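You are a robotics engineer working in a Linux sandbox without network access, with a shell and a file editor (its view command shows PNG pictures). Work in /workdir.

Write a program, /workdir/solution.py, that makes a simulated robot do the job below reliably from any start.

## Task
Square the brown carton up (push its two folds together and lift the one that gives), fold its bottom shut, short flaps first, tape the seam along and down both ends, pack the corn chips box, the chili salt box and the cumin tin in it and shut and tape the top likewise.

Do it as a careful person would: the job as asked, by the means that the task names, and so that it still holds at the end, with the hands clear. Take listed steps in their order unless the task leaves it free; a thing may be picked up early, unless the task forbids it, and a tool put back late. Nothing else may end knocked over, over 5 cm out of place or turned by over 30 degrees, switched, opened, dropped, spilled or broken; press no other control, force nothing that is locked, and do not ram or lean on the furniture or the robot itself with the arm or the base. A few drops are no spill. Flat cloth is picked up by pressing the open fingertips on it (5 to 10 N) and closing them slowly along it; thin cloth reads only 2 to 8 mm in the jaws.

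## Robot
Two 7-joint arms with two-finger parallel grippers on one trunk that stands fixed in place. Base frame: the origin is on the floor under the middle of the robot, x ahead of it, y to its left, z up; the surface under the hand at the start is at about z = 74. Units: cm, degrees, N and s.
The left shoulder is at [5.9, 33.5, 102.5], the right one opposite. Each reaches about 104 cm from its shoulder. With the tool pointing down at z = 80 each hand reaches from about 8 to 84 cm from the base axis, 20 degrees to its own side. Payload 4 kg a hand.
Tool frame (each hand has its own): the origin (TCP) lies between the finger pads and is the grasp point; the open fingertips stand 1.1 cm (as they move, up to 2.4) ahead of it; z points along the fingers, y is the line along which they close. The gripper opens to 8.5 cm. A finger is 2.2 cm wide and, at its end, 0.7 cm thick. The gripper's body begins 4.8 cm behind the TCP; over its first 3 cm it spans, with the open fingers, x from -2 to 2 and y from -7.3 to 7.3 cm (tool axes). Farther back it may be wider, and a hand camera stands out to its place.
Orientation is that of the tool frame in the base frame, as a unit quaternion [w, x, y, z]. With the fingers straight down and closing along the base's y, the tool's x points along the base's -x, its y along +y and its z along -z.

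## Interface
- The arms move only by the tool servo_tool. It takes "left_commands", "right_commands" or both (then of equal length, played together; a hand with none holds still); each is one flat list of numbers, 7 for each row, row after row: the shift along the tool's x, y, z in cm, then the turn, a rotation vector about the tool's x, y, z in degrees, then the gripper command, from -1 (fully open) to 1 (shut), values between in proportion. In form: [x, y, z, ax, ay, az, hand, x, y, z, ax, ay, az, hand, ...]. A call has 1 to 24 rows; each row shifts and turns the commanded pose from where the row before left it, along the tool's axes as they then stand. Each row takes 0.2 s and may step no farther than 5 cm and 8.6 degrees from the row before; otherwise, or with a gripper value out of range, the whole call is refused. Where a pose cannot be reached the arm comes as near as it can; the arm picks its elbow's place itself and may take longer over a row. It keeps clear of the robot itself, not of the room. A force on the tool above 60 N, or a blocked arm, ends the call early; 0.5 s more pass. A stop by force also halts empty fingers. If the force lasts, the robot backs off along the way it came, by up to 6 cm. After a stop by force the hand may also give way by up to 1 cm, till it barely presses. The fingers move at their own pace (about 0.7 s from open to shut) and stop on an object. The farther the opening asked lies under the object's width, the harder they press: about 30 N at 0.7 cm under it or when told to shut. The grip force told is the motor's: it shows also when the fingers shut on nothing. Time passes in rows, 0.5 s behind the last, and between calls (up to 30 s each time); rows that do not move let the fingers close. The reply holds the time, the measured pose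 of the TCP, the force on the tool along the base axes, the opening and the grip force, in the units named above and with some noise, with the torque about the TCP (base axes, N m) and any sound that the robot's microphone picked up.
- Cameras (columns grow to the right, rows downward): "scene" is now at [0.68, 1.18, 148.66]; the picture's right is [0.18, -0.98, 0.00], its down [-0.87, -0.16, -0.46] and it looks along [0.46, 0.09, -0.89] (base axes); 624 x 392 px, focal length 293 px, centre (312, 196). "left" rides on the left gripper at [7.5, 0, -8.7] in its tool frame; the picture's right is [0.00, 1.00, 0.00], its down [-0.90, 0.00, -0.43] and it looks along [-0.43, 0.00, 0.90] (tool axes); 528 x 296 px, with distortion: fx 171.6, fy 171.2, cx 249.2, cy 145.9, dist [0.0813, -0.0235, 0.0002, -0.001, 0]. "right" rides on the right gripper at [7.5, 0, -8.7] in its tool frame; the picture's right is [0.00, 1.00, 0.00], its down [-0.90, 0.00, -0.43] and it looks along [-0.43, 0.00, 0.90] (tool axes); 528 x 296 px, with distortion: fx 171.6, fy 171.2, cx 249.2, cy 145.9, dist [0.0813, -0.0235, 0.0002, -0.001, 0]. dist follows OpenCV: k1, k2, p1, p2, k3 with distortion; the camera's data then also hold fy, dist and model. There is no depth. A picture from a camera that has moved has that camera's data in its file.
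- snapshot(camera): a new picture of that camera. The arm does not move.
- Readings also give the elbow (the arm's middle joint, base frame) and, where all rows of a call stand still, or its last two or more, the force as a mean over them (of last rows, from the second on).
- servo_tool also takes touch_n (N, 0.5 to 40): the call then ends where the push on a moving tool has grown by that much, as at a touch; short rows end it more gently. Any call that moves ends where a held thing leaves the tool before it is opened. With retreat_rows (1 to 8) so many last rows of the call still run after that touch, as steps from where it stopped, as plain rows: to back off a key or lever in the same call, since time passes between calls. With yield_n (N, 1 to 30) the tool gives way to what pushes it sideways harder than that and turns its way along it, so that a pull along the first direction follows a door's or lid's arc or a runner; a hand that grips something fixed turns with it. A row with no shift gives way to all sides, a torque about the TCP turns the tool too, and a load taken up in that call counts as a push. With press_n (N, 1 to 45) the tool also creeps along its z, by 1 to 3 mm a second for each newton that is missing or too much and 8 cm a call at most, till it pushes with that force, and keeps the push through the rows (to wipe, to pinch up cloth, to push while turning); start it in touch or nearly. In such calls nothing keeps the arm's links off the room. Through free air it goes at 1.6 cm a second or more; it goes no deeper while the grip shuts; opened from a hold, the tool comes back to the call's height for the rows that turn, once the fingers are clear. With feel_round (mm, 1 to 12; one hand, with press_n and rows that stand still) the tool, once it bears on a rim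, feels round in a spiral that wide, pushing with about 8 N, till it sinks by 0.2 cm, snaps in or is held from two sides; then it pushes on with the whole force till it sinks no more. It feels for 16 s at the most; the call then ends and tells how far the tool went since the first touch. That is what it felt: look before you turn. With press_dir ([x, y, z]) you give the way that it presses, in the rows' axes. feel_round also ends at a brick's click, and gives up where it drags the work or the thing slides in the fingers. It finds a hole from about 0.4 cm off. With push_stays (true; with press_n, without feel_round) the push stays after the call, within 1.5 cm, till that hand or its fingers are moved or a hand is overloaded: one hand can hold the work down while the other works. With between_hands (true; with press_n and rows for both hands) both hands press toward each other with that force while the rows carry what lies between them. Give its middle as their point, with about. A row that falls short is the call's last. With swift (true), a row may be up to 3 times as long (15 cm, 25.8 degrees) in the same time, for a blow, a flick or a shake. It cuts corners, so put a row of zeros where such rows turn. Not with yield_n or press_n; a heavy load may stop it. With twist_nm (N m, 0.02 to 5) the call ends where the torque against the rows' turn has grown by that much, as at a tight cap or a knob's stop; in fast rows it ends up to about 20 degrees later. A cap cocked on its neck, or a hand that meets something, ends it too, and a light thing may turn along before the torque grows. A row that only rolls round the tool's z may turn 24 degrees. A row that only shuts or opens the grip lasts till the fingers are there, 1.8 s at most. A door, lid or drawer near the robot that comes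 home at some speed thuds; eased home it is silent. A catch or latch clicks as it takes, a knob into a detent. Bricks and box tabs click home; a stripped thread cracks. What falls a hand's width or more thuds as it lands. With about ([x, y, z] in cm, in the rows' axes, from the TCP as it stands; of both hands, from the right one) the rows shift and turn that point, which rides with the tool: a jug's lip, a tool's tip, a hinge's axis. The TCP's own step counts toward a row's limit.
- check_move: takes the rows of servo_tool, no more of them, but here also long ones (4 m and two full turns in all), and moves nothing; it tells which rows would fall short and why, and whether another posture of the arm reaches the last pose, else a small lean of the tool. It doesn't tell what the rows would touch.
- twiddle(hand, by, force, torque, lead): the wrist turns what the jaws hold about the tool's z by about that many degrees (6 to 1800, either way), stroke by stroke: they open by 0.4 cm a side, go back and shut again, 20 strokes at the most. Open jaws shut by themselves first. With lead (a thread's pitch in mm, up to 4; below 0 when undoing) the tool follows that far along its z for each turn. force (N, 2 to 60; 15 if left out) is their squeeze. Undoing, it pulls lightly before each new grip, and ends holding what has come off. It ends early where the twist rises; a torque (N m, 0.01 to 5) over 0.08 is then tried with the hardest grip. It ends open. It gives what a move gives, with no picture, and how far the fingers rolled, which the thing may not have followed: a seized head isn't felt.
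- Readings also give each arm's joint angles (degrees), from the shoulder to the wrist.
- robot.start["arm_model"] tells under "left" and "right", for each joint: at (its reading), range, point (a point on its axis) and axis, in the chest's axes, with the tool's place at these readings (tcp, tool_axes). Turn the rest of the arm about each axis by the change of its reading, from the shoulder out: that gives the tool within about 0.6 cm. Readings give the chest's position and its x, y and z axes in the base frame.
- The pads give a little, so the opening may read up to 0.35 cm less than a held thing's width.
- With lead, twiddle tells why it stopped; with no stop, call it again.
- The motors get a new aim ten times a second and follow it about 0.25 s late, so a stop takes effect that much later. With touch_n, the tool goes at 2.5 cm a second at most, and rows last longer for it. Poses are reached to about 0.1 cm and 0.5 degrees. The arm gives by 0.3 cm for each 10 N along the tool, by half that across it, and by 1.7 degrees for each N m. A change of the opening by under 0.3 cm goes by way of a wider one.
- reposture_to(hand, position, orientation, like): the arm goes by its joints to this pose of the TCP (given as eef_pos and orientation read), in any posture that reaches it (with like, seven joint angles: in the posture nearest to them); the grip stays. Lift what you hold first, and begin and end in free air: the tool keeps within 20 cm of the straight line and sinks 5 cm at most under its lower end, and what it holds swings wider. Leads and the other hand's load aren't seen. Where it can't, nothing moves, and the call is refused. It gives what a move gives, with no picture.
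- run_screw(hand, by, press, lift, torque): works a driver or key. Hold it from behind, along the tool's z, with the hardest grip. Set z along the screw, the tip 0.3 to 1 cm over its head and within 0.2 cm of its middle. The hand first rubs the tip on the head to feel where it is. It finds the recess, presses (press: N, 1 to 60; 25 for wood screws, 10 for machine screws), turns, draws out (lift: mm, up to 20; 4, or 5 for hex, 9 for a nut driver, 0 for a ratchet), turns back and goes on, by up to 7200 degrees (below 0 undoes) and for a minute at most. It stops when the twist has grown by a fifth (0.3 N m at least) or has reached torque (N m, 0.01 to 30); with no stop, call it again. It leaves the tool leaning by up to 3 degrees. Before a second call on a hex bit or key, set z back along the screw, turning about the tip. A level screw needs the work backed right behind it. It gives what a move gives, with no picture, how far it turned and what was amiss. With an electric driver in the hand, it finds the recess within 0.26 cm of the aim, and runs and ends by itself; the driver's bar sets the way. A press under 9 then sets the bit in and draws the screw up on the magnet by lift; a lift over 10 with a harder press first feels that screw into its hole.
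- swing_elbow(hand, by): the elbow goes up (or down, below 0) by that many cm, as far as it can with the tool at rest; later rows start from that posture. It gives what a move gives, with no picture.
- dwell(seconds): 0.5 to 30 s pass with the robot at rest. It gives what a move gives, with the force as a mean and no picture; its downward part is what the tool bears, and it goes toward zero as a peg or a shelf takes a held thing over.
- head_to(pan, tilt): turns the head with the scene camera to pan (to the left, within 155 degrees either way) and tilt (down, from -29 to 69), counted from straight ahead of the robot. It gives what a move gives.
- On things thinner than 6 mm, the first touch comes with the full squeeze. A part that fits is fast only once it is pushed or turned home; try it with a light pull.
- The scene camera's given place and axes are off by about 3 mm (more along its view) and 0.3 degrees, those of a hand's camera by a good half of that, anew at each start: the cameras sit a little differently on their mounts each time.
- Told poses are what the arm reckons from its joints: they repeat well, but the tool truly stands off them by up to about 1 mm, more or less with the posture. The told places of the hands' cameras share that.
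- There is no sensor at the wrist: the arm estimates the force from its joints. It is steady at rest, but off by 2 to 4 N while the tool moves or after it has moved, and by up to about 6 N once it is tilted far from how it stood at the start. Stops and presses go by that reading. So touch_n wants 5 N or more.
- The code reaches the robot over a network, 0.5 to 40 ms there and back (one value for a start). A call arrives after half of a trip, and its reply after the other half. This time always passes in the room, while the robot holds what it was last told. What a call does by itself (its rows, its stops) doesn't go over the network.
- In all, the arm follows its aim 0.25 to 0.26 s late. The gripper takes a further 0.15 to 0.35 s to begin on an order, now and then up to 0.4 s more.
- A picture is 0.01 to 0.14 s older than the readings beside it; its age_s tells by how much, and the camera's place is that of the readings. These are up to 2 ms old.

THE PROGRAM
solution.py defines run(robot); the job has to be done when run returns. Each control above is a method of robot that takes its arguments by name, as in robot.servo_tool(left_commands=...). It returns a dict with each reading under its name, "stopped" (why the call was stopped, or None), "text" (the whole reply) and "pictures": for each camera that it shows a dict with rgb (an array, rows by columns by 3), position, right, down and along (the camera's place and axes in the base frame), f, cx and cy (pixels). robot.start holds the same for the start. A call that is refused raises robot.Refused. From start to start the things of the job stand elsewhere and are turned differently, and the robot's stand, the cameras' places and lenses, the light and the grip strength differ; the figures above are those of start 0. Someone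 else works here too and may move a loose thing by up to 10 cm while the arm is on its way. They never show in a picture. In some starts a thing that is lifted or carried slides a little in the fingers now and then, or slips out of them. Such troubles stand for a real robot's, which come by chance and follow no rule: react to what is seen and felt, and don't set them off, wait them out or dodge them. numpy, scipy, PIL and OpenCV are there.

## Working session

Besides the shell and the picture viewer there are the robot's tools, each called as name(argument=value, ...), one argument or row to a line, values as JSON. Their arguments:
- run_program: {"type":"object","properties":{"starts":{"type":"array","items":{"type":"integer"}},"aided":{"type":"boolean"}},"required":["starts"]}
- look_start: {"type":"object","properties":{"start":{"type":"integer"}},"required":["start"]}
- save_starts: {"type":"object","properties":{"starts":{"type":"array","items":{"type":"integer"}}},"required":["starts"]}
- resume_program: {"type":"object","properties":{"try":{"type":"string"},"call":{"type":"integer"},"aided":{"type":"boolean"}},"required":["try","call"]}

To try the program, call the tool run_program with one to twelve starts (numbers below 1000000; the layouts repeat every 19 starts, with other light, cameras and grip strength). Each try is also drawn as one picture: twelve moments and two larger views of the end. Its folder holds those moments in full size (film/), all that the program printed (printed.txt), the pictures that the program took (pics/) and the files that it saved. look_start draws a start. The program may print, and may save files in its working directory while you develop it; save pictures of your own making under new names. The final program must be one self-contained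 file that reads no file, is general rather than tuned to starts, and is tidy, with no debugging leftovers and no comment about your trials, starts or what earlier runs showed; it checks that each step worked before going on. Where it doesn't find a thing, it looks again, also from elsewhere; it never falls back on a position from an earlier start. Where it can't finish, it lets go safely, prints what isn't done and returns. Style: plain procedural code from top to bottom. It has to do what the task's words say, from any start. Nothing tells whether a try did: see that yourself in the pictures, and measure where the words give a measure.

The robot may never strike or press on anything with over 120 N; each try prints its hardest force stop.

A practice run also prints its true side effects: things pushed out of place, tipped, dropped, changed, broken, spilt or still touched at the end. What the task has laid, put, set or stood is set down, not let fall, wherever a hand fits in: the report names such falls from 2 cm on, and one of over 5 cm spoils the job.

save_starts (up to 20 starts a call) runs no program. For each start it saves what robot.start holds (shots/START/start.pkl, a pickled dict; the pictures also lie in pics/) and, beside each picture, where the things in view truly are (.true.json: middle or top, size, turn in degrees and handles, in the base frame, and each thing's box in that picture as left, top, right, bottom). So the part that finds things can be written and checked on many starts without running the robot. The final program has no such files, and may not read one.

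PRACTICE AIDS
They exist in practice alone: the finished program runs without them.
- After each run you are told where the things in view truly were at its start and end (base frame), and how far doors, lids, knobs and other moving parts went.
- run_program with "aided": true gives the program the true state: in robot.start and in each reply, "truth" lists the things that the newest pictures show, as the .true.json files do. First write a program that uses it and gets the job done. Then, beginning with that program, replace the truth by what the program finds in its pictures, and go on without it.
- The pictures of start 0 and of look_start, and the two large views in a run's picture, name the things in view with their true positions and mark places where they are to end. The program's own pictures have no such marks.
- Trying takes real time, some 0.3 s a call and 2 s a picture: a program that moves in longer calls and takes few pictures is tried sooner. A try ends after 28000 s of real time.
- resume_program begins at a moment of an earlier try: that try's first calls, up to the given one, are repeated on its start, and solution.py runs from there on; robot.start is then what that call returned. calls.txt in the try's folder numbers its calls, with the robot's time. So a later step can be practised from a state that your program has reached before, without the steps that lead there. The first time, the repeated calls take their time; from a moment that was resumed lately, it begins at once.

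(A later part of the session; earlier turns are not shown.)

```bash
cd /workdir; cat src/p5_steps.py; cat dev/job.py dev/aided.py dev/truth.py
```

```text
# ---------------------------------------------------------------- the steps

def approach(name, options, skip=()):
    """Bring the hands to the start of the best of the paths made for a thing's place, and look again.

    Returns those paths for the place where the thing is then seen.
    """
    for _ in range(4):
        before = S.where[name]
        chosen = best_plan(options(before), [name, *skip])
        if not chosen:
            raise Failed(f'the arms cannot work on the {name} where it is')
        take_up(chosen)
        locate(name)
        distance, angle = apart(before, S.where[name])
        if distance < 2 and angle < 6:
            return options(S.where[name])[chosen.key]
    raise Failed(f'the {name} does not stay in its place')


def forces():
    return {hand: force(hand) for hand in HANDS}


def pushes(zero):
    """How hard each hand pushes, counted from an earlier reading."""
    return {hand: np.linalg.norm(force(hand) - zero[hand]) for hand in HANDS}


def feel(hand, waypoint_at, depths, wanted, direction):
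    """Press step by step in a direction until the push has grown by so much; returns the depth."""
    go({hand: [waypoint_at(depths[0])]}, 0.5, 3)
    zero = force(hand)
    for depth in depths[1:]:
        go({hand: [waypoint_at(depth)]}, 0.3, 3)
        if (zero - force(hand)) @ direction >= wanted:
            trace(f'felt {depth:.2f}')
            return depth
    raise Failed(f'the {hand} hand does not meet what it should')


def carton_is(stance, frame):
    S.stance, S.where['carton'], S.shape['carton'] = stance, frame, CARTON[stance]


def make_way(choose):
    """A place for the carton; goods that leave no room for one are set aside first."""
    frame = choose()
    if frame is None:
        goods = {name: S.where.pop(name) for name in GOODS if name in S.where}
        frame = choose()
        S.where.update(goods)
        if frame is None:
            raise Failed('there is no place to work on the carton')
        needed = moved(frame, patch(*S.shape['carton'][0]))
        for name in goods:
            if box_gap(needed, 0, set(S.where) - {name}) < 3:
                set_aside(name, frame)
    return frame


def make_room():
    """Slide the flat carton to where the hands fit beside its folds, if they do not fit where it lies."""
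    if mark_of(best_plan(opening_options(S.where['carton']), ['carton'])) >= 0.45:
        return
    end = choose_flat_place(0.5)
    if end is None:
        move_gun(choose_gun_place())
        end = make_way(lambda: choose_flat_place(0.1))
    paths = approach('carton', lambda frame: {0: dragging_paths(frame, end)})
    go(part(paths, 0, 2), 2)
    for hand, path in paths.items():
        depth = feel(hand, lambda d: raised(path[2], -d), np.arange(-0.75, 1, 0.25), 6, -Z)
        paths[hand] = [raised(waypoint, -depth) for waypoint in path]
    go(part(paths, 2, -1), 0.8)
    trace('dragged')
    go(part(paths, -1), 1.5)
    carton_is('flat', end)
    locate('carton')


def square_up():
    paths = approach('carton', opening_options)
    go(part(paths, 0, 2), 2, 2)
    zero = forces()
    go(part(paths, 2, 3), 0.4)
    go(part(paths, 3, 5), 0.2, 2)
    trace('squeezed')
    if min(pushes(zero).values()) < 8:
        raise Failed('the folds are not between the hands')
    go(part(paths, 5, 9), 0.5)
    trace('lifted')
    go(part(paths, 9, 16), 0.8)
    trace('up')
    go(part(paths, 16, 17), 0.3)
    go(part(paths, 17, 19), 2)
    trace('hooked')
    go(part(paths, 19, 23), 0.8)
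    trace('over')
    wait(20)
    go(part(paths, 23), 0.7)
    carton_is('lying', S.where['carton'] @ shift(11.3, 0, 0))
    locate('carton')
    trace('square')


def carry(options, stance):
    """Take the carton between both hands along one of the paths, and set it down."""
    paths = approach('carton', options)
    go(part(paths, 0, 2), 2, 2)
    zero = forces()
    go(part(paths, 2, 3), 0.4, 2)
    trace('squeezed')
    if min(pushes(zero).values()) < 3:
        raise Failed('the carton is not between the hands')
    go(part(paths, 3, -3), 1.2)
    trace('carried')
    go(part(paths, -3, -2), 0.3, 1)
    go(part(paths, -2, -1), 0.6)
    go(part(paths, -1), 2)


def slide(end):
    distance, angle = apart(S.where['carton'], end)
    if distance > 1.5 or angle > 4:
        carry(lambda frame: sliding_options(frame, end, S.stance), S.stance)
        carton_is(S.stance, end)
        locate('carton')
        trace('slid')


def roll_over(rolls):
    """Roll the carton by quarter turns about its length."""
    slide(make_way(lambda: choose_rolling_place(rolls)))
    for before, after, angle in rolls:
        carry(lambda frame: rolling_options(frame, before, after, angle), after)
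        carton_is(after, S.where['carton'])
        locate('carton')
        trace('rolled')


def bend(paths, deepest, seconds, limit):
    """Push two flaps along the paths, hold them at the deepest waypoint and let them go."""
    go(part(paths, 0, 2), 2, 2)
    zero = forces()
    for i in range(2, deepest + 1):
        go(part(paths, i, i + 1), 1.0)
        if max(pushes(zero).values()) > limit:
            break
    wait(seconds)
    go(part(paths, deepest + 1, -1), 1.0)
    go(part(paths, -1), 2)
    trace('bent')


def fold_flaps():
    bend(approach('carton', lambda frame: {0: placed(frame, short_flap_paths(S.stance))}), 12, 18, 12)
    bend(approach('carton', lambda frame: {0: placed(frame, long_flap_paths(S.stance))}), 11, 15, 12)


def spread_flaps():
    bend(approach('carton', lambda frame: {0: placed(frame, spreading_paths())}), 9, 10, 10)


def take_gun(slant):
    path = approach('tape gun', lambda frame: {0: gun_paths(frame, gun_grip(slant), 5.5)})['right']
    go({'right': path[:2]}, 1.5)
    go({'right': [(path[1][0], 0)]}, rest=6)
    go({'right': [(path[2][0], 0)]}, 1.0, 2)
    trace('gun')
    if not 1.6 < width('right') < 2.8:
        raise Failed('the tape gun is not in the hand')
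    S.grip = gun_grip(slant + SAG)
    S.load['right'] = gun_balls(S.grip)
    if S.home is None:
        S.home = S.where['tape gun']
    del S.where['tape gun']
    look_at_grip()


def laying_plan(frame):
    return plan_with(NO_LOAD, gun_paths(frame, S.grip, 0.0), [])


def lay_gun(frame):
    chosen = laying_plan(frame)
    if not chosen:
        raise Failed('the tape gun cannot be laid down')
    take_up(chosen)
    down = chosen.paths['right'][1]
    go({'right': [raised(down, 2)]}, 1.5)
    depth = feel('right', lambda d: raised(down, -d), np.arange(-1.5, 1.1, 0.25), 6, -Z)
    pose = raised(down, -depth)[0]
    go({'right': [(pose, 5.5)]}, rest=5)
    go({'right': [raised((pose, 5.5), 12)]}, 1.0)
    S.load['right'], S.where['tape gun'] = NO_LOAD, frame
    locate('tape gun')
    trace('laid')


def move_gun(end):
    """Take the gun at a slant that the arm can hold both here and there, and lay it there."""
    take_gun(max(SLANTS, key=lambda slant: min(GOOD, mark_of(gun_plan(S.where['tape gun'], slant)),
                                               mark_of(gun_plan(end, slant + SAG)))))
    lay_gun(end)


def fetch_gun():
    if mark_of(gun_plan(S.where['tape gun'], SLANTS[0])) < 0.25:
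        move_gun(choose_gun_place())
    take_gun(SLANTS[0])


def return_gun():
    """Lay the gun back where it was found, with a new grip if the arm needs one for that."""
    frame = first_good([S.home @ turn(Z, angle) for angle in (0, 6, -6, 12, -12)], lambda f: [laying_plan(f)], least=0.25)
    if frame is None:
        lay_gun(choose_gun_place())
        move_gun(S.home)
    else:
        lay_gun(frame)


def heard(sound):
    return ' '.join(S.heard).count(sound)


def tape():
    """Tape up the first end, along the seam and down the last end, and cut the tape.

    The arm gives like a spring, so the roller presses when it is told to be a little inside the card.
    """
    approach('carton', lambda frame: {0: placed(frame, taping_paths(S.stance, S.grip))})
    lid = S.where['carton'] @ shift(0, 0, MIDDLE[S.stance] + 5.3)

    def gun(along, height, tilt):
        return lid @ roller_at(along, height, tilt) @ S.grip, 0.0

    def roll(*spots, step=0.5):
        go({'right': [gun(*spot) for spot in spots]}, step, 2)
        trace(f'r {np.round(spots[-1],1).tolist()} {np.round(roller(),2).tolist()} {np.round(force("right")@lid[:3,:3],0).tolist()}')

    def roller():
        return (np.linalg.inv(lid) @ pose_of('right') @ np.linalg.inv(S.grip))[[0, 2], 3]

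    def roll_on_top(alongs, tilts):
        for along, tilt in zip(alongs, tilts):
            roll((along, roller()[1] - 0.05 - sind(tilt + 10) ** 2, tilt))

    def left(make, along, height, lean):
        pose, jaws = make(along, height, lean)
        return lid @ pose, jaws

    def hold_lid(along, lean):
        go({'left': [left(on_lid, along, 5.5, lean)]}, 1.5)
        feel('left', lambda d: left(on_lid, along, -d, lean), [-5.5, *np.arange(0.5, 2.6, 0.3)], 19, -Z)

    hold_lid(6, 15)
    roll((-14.5, -LEG, FIRST), step=1.5)
    first = feel('right', lambda d: gun(d, -LEG, FIRST), np.arange(-14, -8.5, 0.25), 8.5, lid[:3, 0])
    roll((first, -LEG, FIRST))
    start = roller()[0]
    roll((first, 0, FIRST), step=0.4)
    roll((first, 1.7, FIRST), (start + 2, 1.8, FIRST), step=0.3)
    top = -feel('right', lambda d: gun(start + 2, -d, FIRST), np.arange(-1.8, 0.5, 0.12), 8, -Z)
    roll((-5, top, FIRST))
    go({'left': [left(on_lid, 6, 4, 15)]}, 0.7)
    go({'left': [left(beside_lid, 6, 0, 15), left(beside_lid, -6, 0, -10)]})
    roll_on_top(np.linspace(-3, 7, 6), np.linspace(FIRST - 4, CUTTING, 6))
    hold_lid(-6, -10)
    roll_on_top(np.linspace(7.5, start + 21.5, 5), np.linspace(CUTTING - 5, LAST, 5))
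    top = roller()[1]
    for last in np.arange(start + 22, start + 28, 0.25):
        roll((last, top - 0.7, LAST))
        if roller()[1] < top - 0.7:
            break
    else:
        raise Failed('the roller does not come to the end of the carton')
    roll((last + 0.1, -1, LAST), step=0.3)
    for height in np.linspace(-1.3, -LEG, 5):
        last = roller()[0] - 0.55
        roll((last, height, LAST), step=0.4)
    S.heard = []
    for tilt in range(-46, -27, 3):
        go({'right': [gun(last, -LEG, tilt)]}, 0.5, 3)
        cut = heard('snap')
        if cut:
            break
    trace(f'cut {tilt} {np.round(roller(),2).tolist()}')
    roll((last + 3.5, -LEG, tilt))
    roll((17, -3, CUTTING), step=1.5)
    go({'left': [left(on_lid, -6, 9, -10)]}, 1.0)
    trace('taped')


def move_good(name, options, skip):
    """Take one of the goods along one of the paths, and set it down."""
    (hand, path), = approach(name, options, skip).items()
    go({hand: path[:2]}, 1.2)
    go({hand: path[2:3]}, rest=5)
    go({hand: path[3:7]}, 1.5, 2)
    trace(f'carried {hand} {width(hand)}')
    del S.where[name]
    go({hand: [raised(path[7], 2)]}, 1.0)
    depth = feel(hand, lambda d: raised(path[7], -d), np.arange(-1.2, 1.3, 0.3), 4, -Z)
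    go({hand: [raised(path[8], -depth)]}, rest=4)
    go({hand: path[9:]}, 1.0)
    trace('set')


def set_aside(name, carton):
    spot = choose_spot(name, carton)
    if spot is None:
        raise Failed(f'there is no other place for the {name}')
    move_good(name, lambda frame: moving_options(name, frame, spot, 11), [])
    S.where[name] = spot
    locate(name)


def pack(name):
    if mark_of(best_plan(packing_options(name, S.where[name], S.where['carton']), [name, 'carton'], GOOD)) < 0.15:
        slide(make_way(lambda: choose_packing_place([name])))
    move_good(name, lambda frame: packing_options(name, frame, S.where['carton']), ['carton'])
def seal():
    slide(make_way(choose_sealing_place)); fold_flaps(); fetch_gun(); tape()
def whole():
    survey(); make_room(); square_up()
    roll_over([('lying','bottom',-90)])
    seal(); lay_gun(choose_gun_place())
    roll_over([('bottom','lying',90),('lying','top',90)])
    slide(make_way(lambda: choose_packing_place(list(GOODS))))
    spread_flaps()
    for n in GOODS: pack(n)
    seal(); return_gun()
    for h in HANDS: park(h)
    aim_head(S.where['carton'][:3,3]); record('end'); trace('DONE')
SHOWN=()
EDGES=[([39.3, -9.0], [1.0, 0.0, 0.0], 22), ([44.2, -17.1], [1.0, 0.0, 0.0], 31), ([41.5, -22.9], [1.0, 0.0, 0.0], 22), ([38.7, -11.9], [1.0, 0.0, 0.0], 20), ([33.2, -10.5], [1.0, 0.0, 0.0], 21), ([40.7, -16.7], [1.0, 0.0, 0.0], 21), ([40.3, -16.0], [1.0, 0.0, 0.0], 21), ([36.9, -10.5], [1.0, 0.0, 0.0], 25), ([42.1, -14.5], [1.0, 0.0, 0.0], 26), ([51.8, -14.3], [1.0, 0.0, 0.0], 25), ([62.6, -6.6], [0.69, 0.72, 0.0], 14.3), ([36.0, -11.1], [1.0, 0.0, 0.0], 21), ([37.6, -9.8], [1.0, 0.0, 0.0], 25), ([37.4, -8.9], [1.0, 0.0, 0.0], 22), ([44.6, -12.6], [1.0, 0.0, 0.0], 26), ([38.2, -12.9], [1.0, 0.0, 0.0], 21), ([40.0,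 -12.5], [1.0, 0.0, 0.0], 21), ([35.5, -10.8], [1.0, 0.0, 0.0], 20), ([55.3, -21.6], [1.0, 0.0, 0.0], 31)]
RECORDS=[]
def record(tag,cams=('scene','left','right')):
    import pickle
    r=dict(tag=tag,stance=S.stance,where=dict(S.where),q={h:joints(h) for h in HANDS},jaws={h:width(h) for h in HANDS},pose={h:pose_of(h) for h in HANDS},load=dict(S.load),grip=getattr(S,'grip',None),pics={},truth={},table=getattr(S,'table',None))
    for c in cams:
        o=S.robot.snapshot(camera=c); r['pics'][c]=S.robot.n
        r['truth'].update({t['name']:t for t in o.get('truth',[])})
    S.last['truth']=list(r['truth'].values()) or S.last['truth']
    RECORDS.append(r); pickle.dump(RECORDS,open('looks.pkl','wb'))
HEAD=[None]
def aim_head(p):
    d=p-(0,0,149); pan=np.degrees(np.arctan2(d[1],d[0]))
    if HEAD[0] is None or abs(HEAD[0]-pan)>25:
        HEAD[0]=float(pan); S.last=S.robot.head_to(pan=HEAD[0],tilt=55)
def look_at_grip():
    record('grip',['right']); gun_err()
_trace=trace
def trace(tag):
    _trace(tag)
    if tag.split()[0] in ('bent','taped','set'): record(tag)
def locate(name,quick=False):
    if not quick: aim_head(S.where[name][:3,3]); record('locate '+name)
    p=true_pose(name)
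    if p is None:
        if name in S.where: print('not in view',name)
        return
    if name in S.where:
        d,a=apart(S.where[name],p)
        if d>1 or (a>3 and name!='cumin tin'): print(f'  {name} off by {d:.1f} cm {a:.0f} deg #{S.robot.n}')
    S.where[name]=p
def survey():
    for n in ['carton',*NAMES]: locate(n,True)
    if S.robot.n==0:
        for pan in (-40,10,-15):
            S.last=S.robot.head_to(pan=pan,tilt=55)
            for n in ['carton',*NAMES]: locate(n,True)
        print('missing',[n for n in NAMES if n not in S.where])
    i=min(range(19),key=lambda i:np.linalg.norm(S.where['carton'][:2,3]-EDGES[i][0])); S.table=on_table(*CORNERS[i],-44 if i==10 else -90); S.size=dict(GOODS)
    for h in HANDS: park(h)
    aim_head(np.array([50,-15,74.])); record('survey')
CORNERS={0:(22,22),1:(31,16),2:(21,12),3:(27,22),4:(21,22),5:(21,22),6:(21,22),7:(26,27),8:(26,22),9:(26,22),10:(21,2),11:(21,27),12:(26,27),13:(21,22),14:(27,22),15:(21,22),16:(21,22),17:(22,22),18:(31,12)}


np.set_printoptions(precision=1, suppress=True, linewidth=200)
NAMES={'tape gun':'red tape gun','leaflet':'carton leaflet',**{n:n for n in GOODS}}
KNOWN={}
def truth():
    for t in S.last.get('truth',[]): KNOWN[t['name']]=t
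    return {t['name']:t for t in S.last.get('truth',[])}
def true_carton():
    t=truth(); f=t.get('brown carton')
    if not f: return None
    k=t.get('brown carton back wall'); l=t.get('brown carton left wall'); r=t.get('brown carton right wall')
    c=np.array(f['centre'])
    if S.stance=='flat': pass
    elif S.stance=='lying': pass
    elif k: c=(c+k['centre'])/2
    elif l and r: c=(np.array(l['centre'])+r['centre'])/2
    else: c=np.array(t['brown carton inside'].get('centre') or t['brown carton inside']['top'])
    return on_table(c[0],c[1],f['yaw'])
def true_pose(name):
    if name=='carton': return true_carton()
    t=truth().get(NAMES[name])
    return t and on_table(*t['centre'][:2],t['yaw'])
QUIET=()
WATCH={}
def watch(n):
    for k,t in truth().items():
        if k in NAMES.values() and not (k in GOODS and k not in S.where and S.last['left_gripper_force']<8):
            held=[h for h in HANDS if S.last[h+'_gripper_force']>8 and width(h)>1 and np.linalg.norm(pose_of(h)[:3,3]-t['centre'])<12]
            key=held[0] if held else None
            c=moved(np.linalg.inv(pose_of(key)),t['centre']) if key else np.array(t['centre'])
            if k in WATCH and WATCH[k][0]==key and np.linalg.norm(c-WATCH[k][1])>.45: print(f'   ! {k} moved',c-WATCH[k][1],'in',key,f'#{n}')
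            if k not in WATCH or WATCH[k][0]!=key or np.linalg.norm(c-WATCH[k][1])>.45: WATCH[k]=(key,c)
def trace(tag):
    if tag.split()[0] in QUIET: return
    s=[];c=''
    for n,t in truth().items():
        if n=='brown carton': c=f"{t['centre']} y{t['yaw']:.0f} t{t['tilt']}".replace(', ',' ')
        elif 'now' in t:
            w=n.split()[2:]
            if w[0] in SHOWN and w[1]==S.stance or w[1]=='wall' and w[0]=='left': s.append((w[1][0]+(w[0][0] if w[0]!='back' else 'k').upper())+f"{t['now']:.0f}")
    h=' '.join(x[7:] for x in S.heard); S.heard=[]
    print(tag,f"#{S.robot.n} t{S.last['time']:.0f}",c,' '.join(x for x in sorted(s) if x[2:] not in('0','-0')),np.round(force('left')).astype(int),np.round(force('right')).astype(int),h)
SHOWN=('left','right','front','back')
class Counted:
    def __init__(s,r,n): s.r=r; s.n=n; s.Refused=r.Refused; s.start=r.start
    def __getattr__(s,k):
        def f(**a):
            try: out=getattr(s.r,k)(**a)
            except s.Refused as e:
                raise
            finally: s.n+=1
            if out.get('stopped') and 'left the tool' not in out['stopped']: print('STOP',k,out['stopped'][:200])
            if 'left_eef_pos' in out and 'truth' in out:
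                last,S.last=S.last,out; watch(s.n); S.last=last
            if 'left the tool' in (out.get('stopped') or '') and any(len(l) for l in S.load.values()): print('LEFT',out['stopped'][:100],s.n)
            return out
        return f
def dev_begin(robot,stance='flat',n=0):
    if 'arm_model' not in robot.start: robot.start['arm_model']=ARM
    begin(Counted(robot,n)); S.shape=dict(SHAPES); S.stance=stance; S.shape['carton']=CARTON[stance]
    if n:
        for h in HANDS: S.goal[h]=(S.aim[h],0 if S.last[h+'_gripper_force']>8 else min(OPEN,width(h)))
    truth()
def guarded(f):
    import pickle,traceback
    try: f()
    except Exception:
        print('\n'.join(l for l in traceback.format_exc().split('\n')[-14:] if 'File' in l or l[:1]!=' ')); trace('FAILED')
        pickle.dump({k:v for k,v in vars(S).items() if k!='robot'},open('state.pkl','wb'))
def holding_gun():
    S.grip=gun_grip(44); S.load['right']=gun_balls(S.grip); S.where.pop('tape gun',None)
def gun_err():
    t=truth().get('red tape gun')
    if t:
        G=pose_of('right')@np.linalg.inv(S.grip); print('   gun centre in its believed frame',moved(np.linalg.inv(G),t['centre'])-(-14.15,5.05,0),'w',width('right'))
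def snap(c): return S.robot.snapshot(camera=c)['pictures'][c]
SHOWN=('left','front','back')
def look_at(hand,target,frm,dist,spins=(0,90,180,270)):
    d=-unit(frm); opts={}
    for sp in spins:
        up=unit(Z-d*(Z@d)) if abs(d[2])<.95 else X
        up=moved(turn(d,sp),up)
        z=d*cosd(25.5)+up*sind(25.5); x=up*cosd(25.5)-d*sind(25.5)
        opts[sp]={hand:[(tool_pose((7.5,0,-8.7),np.asarray(target)-d*dist,z,x),S.goal[hand][1])]}
    c=best_plan(opts)
    if c: take_up(c); return snap(hand)
    print('cannot look from',frm)
```

```bash
cd /workdir; cat src/p3_seeing.py; cat dev/vt.py dev/looks.py dev/show.py dev/off.py dev/state.py dev/last.sh dev/arm.py
```

```text
# ---------------------------------------------------------------- what the things look like
# A model has boxes that block the view, and samples: rows of point, tangent, kind and weight.
# A sample expects an edge along its tangent, or a colour (with a negative weight: not that colour).

EDGE, BINS = 0, 12
RED, GREEN, YELLOW, ORANGE, WHITE, WOOD = range(BINS, BINS + 6)
PAINT = {'corn chips box': YELLOW, 'chili salt box': RED, 'cumin tin': GREEN}


def spots(points, kind, weight, tangents=(0, 0, 0)):
    samples = np.zeros((len(points), 8))
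    samples[:, :3], samples[:, 3:6], samples[:, 6], samples[:, 7] = points, tangents, kind, weight
    return samples


def line(corners, spacing, kind=EDGE, weight=1.0):
    """Samples along the straight pieces from corner to corner."""
    pieces = []
    for a, b in zip(np.array(corners[:-1], float), corners[1:]):
        count = max(1, round(np.linalg.norm(b - a) / spacing))
        pieces.append(spots(a + (np.arange(count)[:, None] + 0.5) / count * (b - a), kind, weight, b - a))
    return np.vstack(pieces)


def oblong(x, y, z, middle=0.0):
    return [(a * x, middle + b * y, z) for a, b in ((-1, -1), (1, -1), (1, 1), (-1, 1), (-1, -1))]


def circle(radius, z, kind=EDGE, weight=1.0, count=16):
    a = np.arange(count) * 360 / count
    return spots(np.column_stack([radius * cosd(a), radius * sind(a), 0 * a + z]), kind, weight,
                 np.column_stack([-sind(a), cosd(a), 0 * a]))


def block(low, high):
    return shift(*np.add(low, high) / 2), np.subtract(high, low) / 2


def drum(radius, low, high):
    """Boxes that fill an upright cylinder."""
    return [(turn(Z, angle) @ shift(0, 0, (low + high) / 2), (0.92 * radius, 0.38 * radius, (high - low) / 2))
            for angle in range(0, 180, 45)]


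def model_of(boxes, *samples):
    return SimpleNamespace(boxes=list(boxes), samples=np.vstack(samples))


def joined(parts):
    """One model from pairs of a pose and a model."""
    return model_of([(pose @ box, half) for pose, part in parts for box, half in part.boxes],
                    *(np.hstack([moved(pose, part.samples[:, :3]), part.samples[:, 3:6] @ pose[:3, :3].T,
                                 part.samples[:, 6:]]) for pose, part in parts))


def print_model():
    """The green words on a long wall."""
    return model_of([], line(oblong(7.7, 0.7, 0, 0.4), 1.3, GREEN, 0.8), line(oblong(9.1, 3.2, 0, -0.6), 1.8, GREEN, -0.5),
                    line(oblong(8.15, 1.37, 0, 0.38), 1.4))


def flat_model():
    parts = [(shift(15.05, 0, 1.3), print_model())]
    for side in (-1, 1):
        rim = [(-11.1, 0, 0.6), (-10.9, 12.3 * side, 0.6), (3.8, 12.3 * side, 1.2), (4.3, 12.7 * side, 1.3),
               (25.8, 12.7 * side, 1.3), (26, 0, 1.3)]
        slot = [line([(x, 5 * side, 1.25), (x, 12.4 * side, 1.25)], 1, EDGE, 1.5) for x in (3.7, 4.4)]
        parts.append((np.eye(4), model_of([], line(rim, 1.5), *slot)))
    return joined(parts)


def flap_model(half, bent, taped):
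    """A flap that stands up from its crease, with its outside toward x."""
    rim = [(0.15, half, 0), (0.15, -half, 0), (0.15, -half, FLAP), (0.15, half, FLAP)]
    edges = [ends for ends, shown in ((rim[:2], bent), (rim[1:3], True), (rim[2:], not taped), (rim[::3], True)) if shown]
    return model_of([block((-0.2, -half, 0), (0.2, half, FLAP))], *(line(ends, 1.5) for ends in edges))


def carton_model():
    if S.stance == 'flat':
        return flat_model()
    parts = []
    for spin in (0, 180):
        walls = model_of([block((11, -7.9, -4.7), (11.4, 7.9, 4.7)), block((-11.4, 7.5, -5.1), (11.4, 7.9, 5.1))],
                         *(line([(x, 7.8, -4.9), (x, 7.8, 4.9)], 1.5) for x in (-11.3, 11.3)))
        parts += [(turn(Z, spin), walls), (turn(Z, spin) @ shift(0, -7.9, 0) @ turn(X, 90), print_model())]
    for (end, long, spin), angle in S.flaps.items():
        crease = turn(X, 180 * (end == 'bottom')) @ turn(Z, spin + 90 * long) @ shift(*((END, 0, 4.7), (WALL, 0, 5.1))[long])
        parts.append((crease @ turn(Y, -angle), flap_model((7.25, 10.75)[long], abs(angle) > 30, long and end in S.taped)))
    rolled = turn(X, {'top': 0, 'lying': -90, 'bottom': 180}[S.stance])
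    return joined([(shift(0, 0, MIDDLE[S.stance]) @ rolled, joined(parts))])


def tape_model():
    """The tape on the seam, from the middle of the lid."""
    return model_of([], *(line([(-11, y, 0), (11, y, 0)], 1, ORANGE, weight)
                          for y, weight in ((-5.5, -1), (-0.8, 1), (0.8, 1), (5.5, -1))))


def box_model(size, paint, labelled):
    x, y, z = np.divide(size, 2)
    parts = []
    for face, a, b, c in ((np.eye(4), x, y, z), (turn(X, 90), x, z, y), (turn(X, -90), x, z, y),
                          (turn(Y, 90), z, y, x), (turn(Y, -90), z, y, x)):
        parts.append((face, model_of([], line(oblong(a - 0.3, b - 0.3, c), 1.3, paint),
                                     line(oblong(a + 0.7, b + 0.7, c), 1.6, paint, -0.7),
                                     line(oblong(a, b, c), 1.3, EDGE, 0.5))))
    body = [line(oblong(x - 0.5, y - 0.5, z), 1), line(oblong(x - 1, y - 1, z), 1, WHITE)] if labelled else []
    parts.append((np.eye(4), model_of([block((-x, -y, -z), (x, y, z))], np.zeros((0, 8)), *body)))
    return joined([(shift(0, 0, z), joined(parts))])


def tin_model(labelled):
    label = [circle(2.1, 1.9), circle(1.5, 1.9, WHITE)] if labelled else []
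    return model_of(drum(2.6, -1.9, 1.9), circle(2.35, 1.9, GREEN), circle(2.35, -1.9, GREEN), *label,
                    *(circle(2.6, z, GREEN) for z in (-1.2, 0, 1.2)), *(circle(2.6, z) for z in (-1.9, 1.9)),
                    *(circle(radius, z, GREEN, -0.7) for radius, z in ((3.4, -2), (3.4, 0), (3.4, 2), (2, 2.9), (2, -2.9))))


def good_model(name, size):
    """One of the goods, as it stands at first or tipped over to another height."""
    upright = size == GOODS[name]
    if name != 'cumin tin':
        return box_model(size, PAINT[name], upright)
    return joined([(shift(0, 0, size[2] / 2) @ turn(X, 0 if upright else 90), tin_model(upright))])


def gun_model():
    roll = model_of(drum(5.4, 0.5, 5.5), circle(1.2, 5.8, RED, 1, 8), circle(3.1, 5.5, RED), circle(4.6, 5.5, ORANGE),
                    circle(4.6, 5.5, RED, -1), circle(5.4, 3, ORANGE), circle(3.65, 5.5, count=24),
                    circle(3.95, 5.5, count=24), circle(5.42, 5.5, count=32))
    handle = model_of([block((-6.3, -1, 1), (6.3, 1, 4.7))], line(oblong(5.9, 0.5, 4.7), 1.2, RED),
                      line(oblong(6.3, 1, 2.8), 1.2, RED), line(oblong(6.3, 1.02, 4.5), 1.2),
                      *(line(oblong(7.1, 1.8, z), 1.5, RED, -0.7) for z in (1, 4.7)))
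    return joined([(shift(3.55, 0.95, 0), roll), (shift(-9, -1.8, 0), handle)])


def leaflet_model():
    sheet = model_of([block((-21, 0, -0.3), (21, 29.7, 0))], line(oblong(21, 14.85, 0, 14.85), 2.5),
                     line(oblong(19.8, 13.7, 0, 14.85), 3, WHITE), line(oblong(22.5, 16.3, 0, 14.85), 3, WHITE, -1),
                     line([(-19, 15, 0), (19, 15, 0)], 3, WHITE))
    return joined([(shift(0, -9.25, 0) @ turn(X, 63.2), sheet)])


def table_model():
    """The table's front left corner."""
    def rim(inset):
        return [(60, inset, 0), (inset, inset, 0), (inset, 36, 0)]

    return model_of([], line(rim(0), 2.5), line(rim(1.5), 2.5, WOOD), line(rim(-3), 2.5, WOOD, -1))


def model_for(name):
    if name in GOODS:
        return good_model(name, S.size[name])
    return {'carton': carton_model, 'tape gun': gun_model, 'leaflet': leaflet_model, 'table': table_model}[name]()


# ---------------------------------------------------------------- seeing

def ramp(value, low, high):
    return np.clip((value - low) / (high - low), 0, 1)


def tones(rgb):
    """How red, how yellow and how bright each pixel is."""
    log = np.log(rgb.astype(np.float32) + 8)
    return log[..., 0] - log[..., 1], log[..., 1] - log[..., 2], log.mean(-1)


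def usual_tones(rgb):
    """The tones of the lit wood and card in a picture, which tell the camera's colour cast."""
    red, yellow, bright = tones(rgb)
    lit = (bright > np.median(bright)) & (yellow > 0.3)
    return [np.median(tone[lit]) for tone in (red, yellow, bright)]


def feature_maps(rgb, usual):
    """For each pixel, how much it looks like an edge of each direction and like each colour."""
    red, yellow, bright = (tone - level for tone, level in zip(tones(rgb), usual))
    channels = np.dstack([np.log(rgb.mean(-1) + 25), 0.8 * yellow * ramp(bright, -1.6, -0.6)]).astype(np.float32)
    down, right = np.mgrid[-7:8, -7:8]
    maps = []
    for angle in np.arange(BINS) * 180 / BINS:
        along, across = right * cosd(angle) + down * sind(angle), down * cosd(angle) - right * sind(angle)
        kernel = across * np.exp(-along ** 2 / 18 - across ** 2 / 1.6)
        slope = cv2.filter2D(channels, -1, kernel / (kernel * across).sum())
        slope = np.hypot(slope[..., 0], slope[..., 1])
        maps.append(slope / (slope + 0.04))
    colours = [ramp(red - 0.6 * yellow, 0.15, 0.45),
               ramp(0.6 * yellow - red, 0.04, 0.16) * ramp(-red, 0.02, 0.08),
               ramp(yellow, 0.15, 0.35) * ramp(-red, -0.17, -0.08),
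               ramp(yellow, 0.12, 0.26) * ramp(red, 0.06, 0.14),
               ramp(-yellow, 0.04, 0.12) * ramp(-red, 0.02, 0.09) * ramp(bright, -0.9, -0.4),
               ramp(yellow, -0.06, 0.02) * ramp(-red, -0.2, -0.12) * ramp(bright, -1.1, -0.6)]
    return np.array(maps + [colour * ramp(bright, -2.1, -1.5) for colour in colours], np.float32)


def view_of(camera, picture):
    """A picture without lens distortion, with its maps and the depth at which the arms block it."""
    lens = np.array([[picture['f'], 0, picture['cx']], [0, picture.get('fy', picture['f']), picture['cy']], [0, 0, 1]])
    rows, columns = picture['rgb'].shape[:2]
    u, v = cv2.initUndistortRectifyMap(lens, np.array(picture.get('dist', [0] * 5), float), None, lens,
                                       (columns, rows), cv2.CV_32FC1)
    rgb = cv2.remap(np.ascontiguousarray(picture['rgb']), u, v, cv2.INTER_CUBIC, borderMode=cv2.BORDER_REPLICATE)
    eye, axes = np.array(picture['position']), np.array([picture[key] for key in ('right', 'down', 'along')])
    down, right = np.mgrid[:rows:4, :columns:4]
    rays = np.dstack([right, down, 1 + 0 * down]) @ np.linalg.inv(lens @ axes).T
    depth = np.where((np.minimum(u, v) > 3) & (u < columns - 4) & (v < rows - 4), 500.0, 0)[::4, ::4]
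    square = (rays * rays).sum(-1, keepdims=True)
    for hand in HANDS:
        balls, radii = resting_balls(hand)
        middle = rays @ (balls[0, 0] - eye).T / square
        half = middle ** 2 - (((balls[0, 0] - eye) ** 2).sum(-1) - (1.15 * radii) ** 2) / square
        front = middle - np.sqrt(np.maximum(half, 0))
        depth = np.minimum(depth, np.where((half > 0) & (front > 1), front, 500).min(-1))
    return SimpleNamespace(eye=eye, matrix=lens @ axes @ shift(*-eye)[:3], f=picture['f'], rays=rays, depth=depth,
                           maps=feature_maps(rgb, S.usual[camera]), levels={}, trust=1 if camera == 'scene' else 1.5)


def entry(boxes, eye, rays):
    """How far along each ray the first of the boxes begins."""
    first = np.full(rays.shape[:-1], np.inf)
    for pose, half in boxes:
        origin, way = (eye - pose[:3, 3]) @ pose[:3, :3], rays @ pose[:3, :3] + 1e-9
        near, far = (-origin / way - half / abs(way)).max(-1), (-origin / way + half / abs(way)).min(-1)
        first = np.minimum(first, np.where((near < far) & (near > 0), near, np.inf))
    return first


def unblocked(views, name):
    """The views, with the depth at which the arms or the other things hide one thing."""
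    boxes = joined([(np.eye(4), table_model())] + [(pose, model_for(n)) for n, pose in S.where.items() if n != name]).boxes
    return [SimpleNamespace(**{**vars(view), 'depth': cv2.erode(
        np.minimum(view.depth, entry(boxes, view.eye, view.rays)).astype(np.float32), None)}) for view in views]


def level(view, pixels):
    """The maps for matching within so many pixels, stacked; clutter scores nothing on average."""
    radius = min((0, 1, 2, 3, 5, 8, 12), key=lambda r: abs(r - pixels))
    if radius not in view.levels:
        size, wide = (2 * radius + 1,) * 2, (4 * radius + 13,) * 2
        edges = [cv2.dilate(layer, np.ones(size, np.uint8)) for layer in view.maps[:BINS]]
        view.levels[radius] = np.vstack([3 * (layer - cv2.blur(layer, wide)) for layer in edges]
                                        + [cv2.blur(layer, size) for layer in view.maps[BINS:]])
    return view.levels[radius]


def in_sight(model, pose, eye):
    """The samples that the thing itself does not hide, and that do not lie before it if they are meant to miss it."""
    eye = moved(np.linalg.inv(pose), eye)
    rays = model.samples[:, :3] - eye
    hit = entry(model.boxes, eye, rays)
    return model.samples[np.where(model.samples[:, 7] < 0, (hit > 1.5) | (abs(hit - 1) < 0.002),
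                                  hit > 1 - 0.5 / np.linalg.norm(rays, axis=1))].astype(np.float32)


def match(model, views, poses, tolerance):
    """For poses near one another: how well the pictures agree with each, and the weight of the samples seen."""
    score, seen = np.zeros((2, len(poses)))
    for view in views:
        samples = in_sight(model, poses[len(poses) // 2], view.eye)
        matrices = (view.matrix @ poses).astype(np.float32)
        (u, v, w), (du, dv, dw) = (np.moveaxis(matrices[..., :3] @ samples[:, i:i + 3].T, 1, 0) for i in (0, 3))
        w = np.maximum(w + matrices[:, 2, 3:], 1e-3)
        u, v = (u + matrices[:, 0, 3:]) / w, (v + matrices[:, 1, 3:]) / w
        free = len(samples) and (cv2.remap(view.depth, u / 4, v / 4, cv2.INTER_NEAREST) > w) & (w > 3)
        if np.any(free):
            direction = np.rint(np.arctan2(dv - v * dw, du - u * dw) * np.float32(BINS / np.pi)) % BINS
            layer = np.where(samples[:, 6] == EDGE, direction, samples[:, 6])
            maps = level(view, tolerance * view.f / w[free].mean())
            values = cv2.remap(maps, u, v + layer * view.maps.shape[1], cv2.INTER_LINEAR)
            score += view.trust * ((values - 0.25 * (samples[:, 7] > 0) * (0.3 + 0.7 * (layer >= BINS))) * free) @ samples[:, 7]
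            seen += view.trust * free @ np.maximum(samples[:, 7], 0)
    return score, seen


def refine(model, views, pose, step, moves=(0, 1, 5), pivot=None):
    """Shift and turn a pose by ever smaller steps to where the pictures agree best.

    The moves are numbered: 0 to 2 shift along the thing's axes, 3 to 5 turn it about them.
    """
    pivot = shift(*(model.samples[:, :3].mean(0) if pivot is None else pivot))
    lever = np.sqrt(((model.samples[:, :3] - pivot[:3, 3]) ** 2).sum(1).mean())
    while step > 0.05:
        near = np.eye(4)[None]
        for move in np.eye(6)[list(moves)]:
            steps = [shift(*k * step * move[:3]) @ turn(move[3:], np.degrees(k * step / lever)) for k in (-1, 0, 1)]
            near = (near[:, None] @ steps).reshape(-1, 4, 4)
        for _ in range(4):
            poses = pose @ pivot @ near @ np.linalg.inv(pivot)
            score, seen = match(model, views, poses, step * 0.7)
            best = np.argmax(score - 1e-3 * np.abs(near - np.eye(4)).sum((1, 2)))
            pose = poses[best]
            if best == len(poses) // 2:
                break
        step /= 2
    return SimpleNamespace(pose=pose, score=score[best], seen=seen[best], quality=score[best] / (seen[best] + 15))


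def search(model, views, centre, reach, swing):
    """The best match within so many cm and degrees of a pose."""
    size = np.sqrt(model.samples[:, :3].var(0).sum())
    step = np.clip(size / 7, 1, 2)
    turn_step = np.degrees(step / size)
    offsets = np.arange(-(reach // step), reach // step + 1) * step
    shifts = np.zeros((len(offsets) ** 2, 4, 4))
    shifts[:, :2, 3] = [(x, y) for x in offsets for y in offsets]
    pivot = shift(*model.samples[:, :3].mean(0))
    poses = np.array([centre @ pivot @ turn(Z, k * turn_step) @ np.linalg.inv(pivot) + shifts
                      for k in np.arange(-(swing // turn_step), swing // turn_step + 1)])
    scores = np.array([match(model, views, layer, 0.7 * step)[0] for layer in poses])
    peaks = [centre]
    for _ in range(5):
        k, i = np.unravel_index(scores.argmax(), scores.shape)
        peaks.append(poses[k, i])
        scores[max(0, k - 2):k + 3, np.abs(shifts - shifts[i]).max((1, 2)) < 1.6 * step] = -np.inf
    return max((refine(model, views, pose, step / 2) for pose in peaks), key=lambda found: found.score)


def flap_angle(views, flap):
    """The angle at which the pictures show one of the flaps."""
    def agreement(angle):
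        S.flaps[flap] = angle
        return match(carton_model(), views, S.where['carton'][None], 0.3)[0][0] - abs(angle - expected) / 20

    expected = S.flaps[flap]
    S.flaps[flap] = max(range(-80, 116, 4), key=agreement)
    return S.flaps[flap]
# offline vision harness
import sys; sys.path.insert(0,'dev')
from looks import looks,load,save
exec(open('dev/off.py').read()); exec(open('src/p3_seeing.py').read())
import os
def setup(run):
    fake(0); S.size=dict(GOODS); S.shape=dict(SHAPES)
    S.usual={c:usual_tones(load(f'runs/{run}/pics/000_{c}.png')['rgb']) for c in ('scene',*HANDS)}
    R=looks(run); fl={(e,l):0 for e in('bottom','top') for l in(0,1)}; nb=0
    for r in R:
        if r['tag']=='bent':
            k,a=[(('bottom',0),92),(('bottom',1),52),(('top',1),-52),(('top',0),92),(('top',1),52)][nb]; nb+=1; fl[k]=a
        if r['tag']=='taped': fl[r['stance'],1]=90
        r['flaps']=dict(fl); T=r['truth']; r['true']={}
        for n,t in NAMES.items():
            if n!='carton' and t in T and T[t]['tilt']<3 and T[t]['foot_top_z'][0]<74.3: r['true'][n]=on_table(*T[t]['centre'][:2],T[t]['yaw'])
        f=T.get('brown carton'); k=T.get('brown carton back wall'); l=T.get('brown carton left wall'); q=T.get('brown carton right wall'); ins=T.get('brown carton inside')
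        if f:
            c=np.array(f['centre'])
            if r['stance'] not in('flat','lying'): c=(c+k['centre'])/2 if k else (np.array(l['centre'])+q['centre'])/2 if l and q else np.array(ins['top']) if ins else None
            if c is not None: r['true']['carton']=on_table(c[0],c[1],f['yaw'])
    return R
def enter(r,cams=None):
    S.stance=r['stance']; S.flaps={(*k,sp):a for k,a in r['flaps'].items() for sp in (0,180)}; S.taped={e for e in('top','bottom') if r['flaps'][e,1]==90}; S.where={**r['where'],**r['true']}; S.load=r['load']
    S.last={h+'_joint angles':r['q'][h] for h in HANDS}; S.goal={h:(r['pose'][h],r['jaws'][h]) for h in HANDS}
    V=[]
    for c,f in r['files'].items():
        if not cams or c in cams:
            p=load(f); v=view_of(c,p); v.cam=c
            K=np.array([[p['f'],0,p['cx']],[0,p.get('fy',p['f']),p['cy']],[0,0,1]]); v.rgb=cv2.undistort(p['rgb'],K,p.get('dist',np.zeros(5))); V.append(v)
    return V
def draw(view,model,pose,sc=1):
    im=cv2.resize(view.rgb,None,fx=sc,fy=sc,interpolation=cv2.INTER_CUBIC); m=cv2.resize((view.depth<400).astype(np.uint8),None,fx=4*sc,fy=4*sc,interpolation=0)[:im.shape[0],:im.shape[1]]>0
    im[m]=im[m]*.6+np.array([0,0,90])
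    s=in_sight(model,pose,view.eye); P=moved(pose,s[:,:3]); q=np.c_[P,np.ones(len(P))]@view.matrix.T
    for (u,v,w),x in zip(q,s):
        if w>3 and 0<u/w<view.rgb.shape[1]-4 and 0<v/w<view.rgb.shape[0]-4 and view.depth[int(v/w/4+.5),int(u/w/4+.5)]>w:
            cv2.circle(im,(int((u/w+.5)*sc-.5),int((v/w+.5)*sc-.5)),1 if sc>1 else 0,(0,255,255) if x[6]==0 else (255,0,255) if x[7]<0 else (255,255,255),-1)
    return im
def err(name,a,b):
    d,r=difference(a,b); c=7.5*(name=='carton' and S.stance=='flat'); d=moved(np.linalg.inv(a)@b,(c,0,0))-(c,0,0)
    return d[0],d[1],0 if name=='cumin tin' else wrap(r[2],180) if name in GOODS else r[2]
import pickle,glob,os,sys,json
sys.path.insert(0,'dev')
from vis import *
def looks(run):
    R=pickle.load(open(f'runs/{run}/looks.pkl','rb'))
    fs=sorted((f for f in glob.glob(f'runs/{run}/pics/*.png') if '/000_' not in f),key=lambda f:int(os.path.basename(f).split('_')[0]))
    k=0
    for r in R:
        r['files']={}
        for c in r['pics']:
            assert fs[k].endswith(c+'.png'),(fs[k],c)
            r['files'][c]=fs[k]; k+=1
    return R
def fr(x,y,yaw):
    c,s=np.cos(np.radians(yaw)),np.sin(np.radians(yaw)); return np.array([x,y,74.]),np.array([c,s,0]),np.array([-s,c,0])
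Zv=np.array([0,0,1.])
import sys; sys.path.insert(0,'dev')
from looks import *
R=looks(sys.argv[1]); ims=[]
for i in map(int,sys.argv[2].split(',')):
    for c in ('scene','left','right'):
        im=load(R[i]['files'][c])['rgb'] if c in R[i]['files'] else np.zeros((296,528,3),np.uint8)
        if c=='scene': im=cv2.resize(im,(471,296),interpolation=cv2.INTER_AREA)
        im=im.copy(); cv2.putText(im,f"{i} {R[i]['tag']}",(3,12),0,.45,(0,255,255)); ims.append(im)
save('view/a.png',ims,3)
# offline harness
import pickle,json,glob,time,sys
for f in sys.argv[0:0] or ['src/p1_core.py','src/p2_moves.py','src/p4_places.py']: exec(open(f).read())
np.set_printoptions(precision=2, suppress=True, linewidth=200)
def things(s):
    th={}
    for f in glob.glob(f'shots/{s}/pics/*.true.json'):
        for t in json.load(open(f))['things']: th[t['name']]=t
    return th
def fake(s):
    st=pickle.load(open(f'shots/{s}/start.pkl','rb'))
    begin(SimpleNamespace(start=st)); return things(s)
def why(paths,skip=()):
    out=[]
    for h,path in subdivide(paths,3,7).items():
        q=postures(h,path[0][0]); 
        if not len(q): out.append(h[0]+':nostart'); continue
        tr=[q]; er=[]
        for p,_ in path[1:]:
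            q,e=step_toward(h,step_toward(h,q,p)[0],p); tr.append(q); er.append(e)
        tr=np.array(tr); er=np.max(er,0); a=S.arm[h]; M=np.minimum(tr-a.low,a.high-tr); m=M.min((0,2))
        b,r=arm_balls(h,tr,[j for _,j in path]); R=free_room(b,r,skip); room=R.min(0)
        i=np.argmax(np.minimum(m/5,room)-10*er); t,j=np.unravel_index(M[:,i].argmin(),M[:,i].shape)
        k=R[:,i].argmin(); B=b[k,i]; parts={'table':B[:,2]-r-TABLE_Z+.6,'box':box_gap(B[:,None],r[:,None],skip),'self':np.array([[99]*9+[ball_gap(B[:6],r[:6],B[[n]],r[[n]]) for n in range(9,len(r))]][0])}
        w=min(parts,key=lambda w:parts[w].min()); kb=f'{parts[w].argmin()}{w}'
        out.append(f'{h[0]}: m{m[i]:.0f} j{j+1}={tr[t,i,j]:.0f}@{t}/{len(tr)} room{room[i]:.1f}@{k} ball{kb} err{er[i]:.1f} step{np.abs(np.diff(tr[:,i],axis=0)).max():.0f}')
    return ' | '.join(out)
NAMES={'carton':'brown carton','tape gun':'red tape gun','leaflet':'carton leaflet',**{n:n for n in GOODS}}
def world(s):
    th=fake(s); S.shape=dict(SHAPES)
    if s==1: th['carton leaflet']=dict(centre=[93,-13],yaw=-82)
    if s==18: th['carton leaflet']=dict(centre=[86,-26],yaw=-79)
    if s==10 and 'red tape gun' not in th: th['red tape gun']=dict(centre=[89,-30],yaw=40)
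    for n,t in NAMES.items():
        if t in th: S.where[n]=on_table(*th[t]['centre'][:2],th[t]['yaw'])
        else: print('missing',s,n)
    S.table=on_table(*CORNERS[s],-44 if s==10 else -90); S.size=dict(GOODS); S.home=S.where['tape gun']
CORNERS={0:(22,22),1:(31,16),2:(21,12),3:(27,22),4:(21,22),5:(21,22),6:(21,22),7:(26,27),8:(26,22),9:(26,22),10:(21,2),11:(21,27),12:(26,27),13:(21,22),14:(27,22),15:(21,22),16:(21,22),17:(22,22),18:(31,12)}
def restore(run=None):
    f=sorted(glob.glob(f'runs/{run or ""}*/**/state.pkl',recursive=True))[-1]; print(f); vars(S).update(pickle.load(open(f,'rb')))
import sys,pickle,base64
run,call=sys.argv[1],int(sys.argv[2])
r=[r for r in pickle.load(open(f'runs/{run}/looks.pkl','rb')) if max(r['pics'].values())<=call][-1]
st={k:r.get(k) for k in('where','stance','grip','load','table','home')}
print(f"STATE={base64.b64encode(pickle.dumps(st))!r}\ndef resume(robot):\n    import pickle,base64\n    st=pickle.loads(base64.b64decode(STATE)); dev_begin(robot,st['stance'],{call}); vars(S).update(st); S.size=dict(GOODS)")
#!/bin/bash
cd /workdir; date; D=$(ls -d runs/* | tail -1); echo $D; cut -c1-${W:-330} $D/printed.txt | tail -${N:-80}
F=$(ls $D/pics/*.png | grep -v /000_ | tail -${M:-12}); [ -n "$F" ] && python3 dev/mont.py view/a.png ${SC:-1} ${C:-3} $F
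ARM={'left': {'at': [-14.03, 28.22, -42.28, 89.91, 19.82, 69.54, 148.12], 'range': [[-175.0, 175.0], [-126.0, 126.0], [-175.0, 175.0], [2.0, 145.0], [-175.0, 175.0], [-117.0, 117.0], [-175.0, 175.0]], 'point': [[6.0, 33.0, -12.84], [5.87, 33.52, 0.0], [15.37, 36.55, 18.54], [24.77, 38.42, 37.28], [41.11, 27.56, 30.22], [49.54, 22.31, 26.53], [49.54, 22.28, 9.78]], 'axis': [[0.0, 0.0, -1.0], [-0.2425, 0.9702, 0.0], [0.4588, 0.1147, 0.8811], [0.3957, 0.8615, -0.3182], [0.7963, -0.4944, -0.3484], [0.5273, 0.8497, -0.0003], [0.0008, -0.0009, -1.0]], 'slides': [False, False, False, False, False, False, False], 'tcp': [49.55, 22.27, -4.42], 'tool_axes': [[-1.0, -0.001, -0.0008], [-0.001, 1.0, -0.0009], [0.0008, -0.0009, -1.0]]}, 'right': {'at': [-23.83, 31.7, -56.92, 90.94, 27.53, 72.38, 142.33], 'range': [[-175.0, 175.0], [-126.0, 126.0], [-175.0, 175.0], [2.0, 145.0], [-175.0, 175.0], [-117.0, 117.0], [-175.0, 175.0]], 'point': [[6.0, -33.0, -12.84], [5.78, -33.49, 0.0], [15.64, -38.54, 17.9], [25.48, -42.5, 36.08], [40.94, -29.87, 30.09], [48.94, -23.68, 26.91], [48.96, -23.66, 10.16]], 'axis': [[0.0, 0.0, 1.0], [0.4039, 0.9148, 0.0], [-0.4807, 0.2123, -0.8508], [-0.4316, 0.7873, 0.4403], [-0.7553, -0.5823, 0.3007], [-0.6107, 0.7919, -0.0006], [-0.002, -0.0008, 1.0]], 'slides': [False, False, False, False, False, False, False], 'tcp': [48.99, -23.65, -4.04], 'tool_axes': [[-1.0, 0.0006, -0.002], [0.0006, 1.0, 0.0008], [0.002, 0.0008, -1.0]]}}
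```

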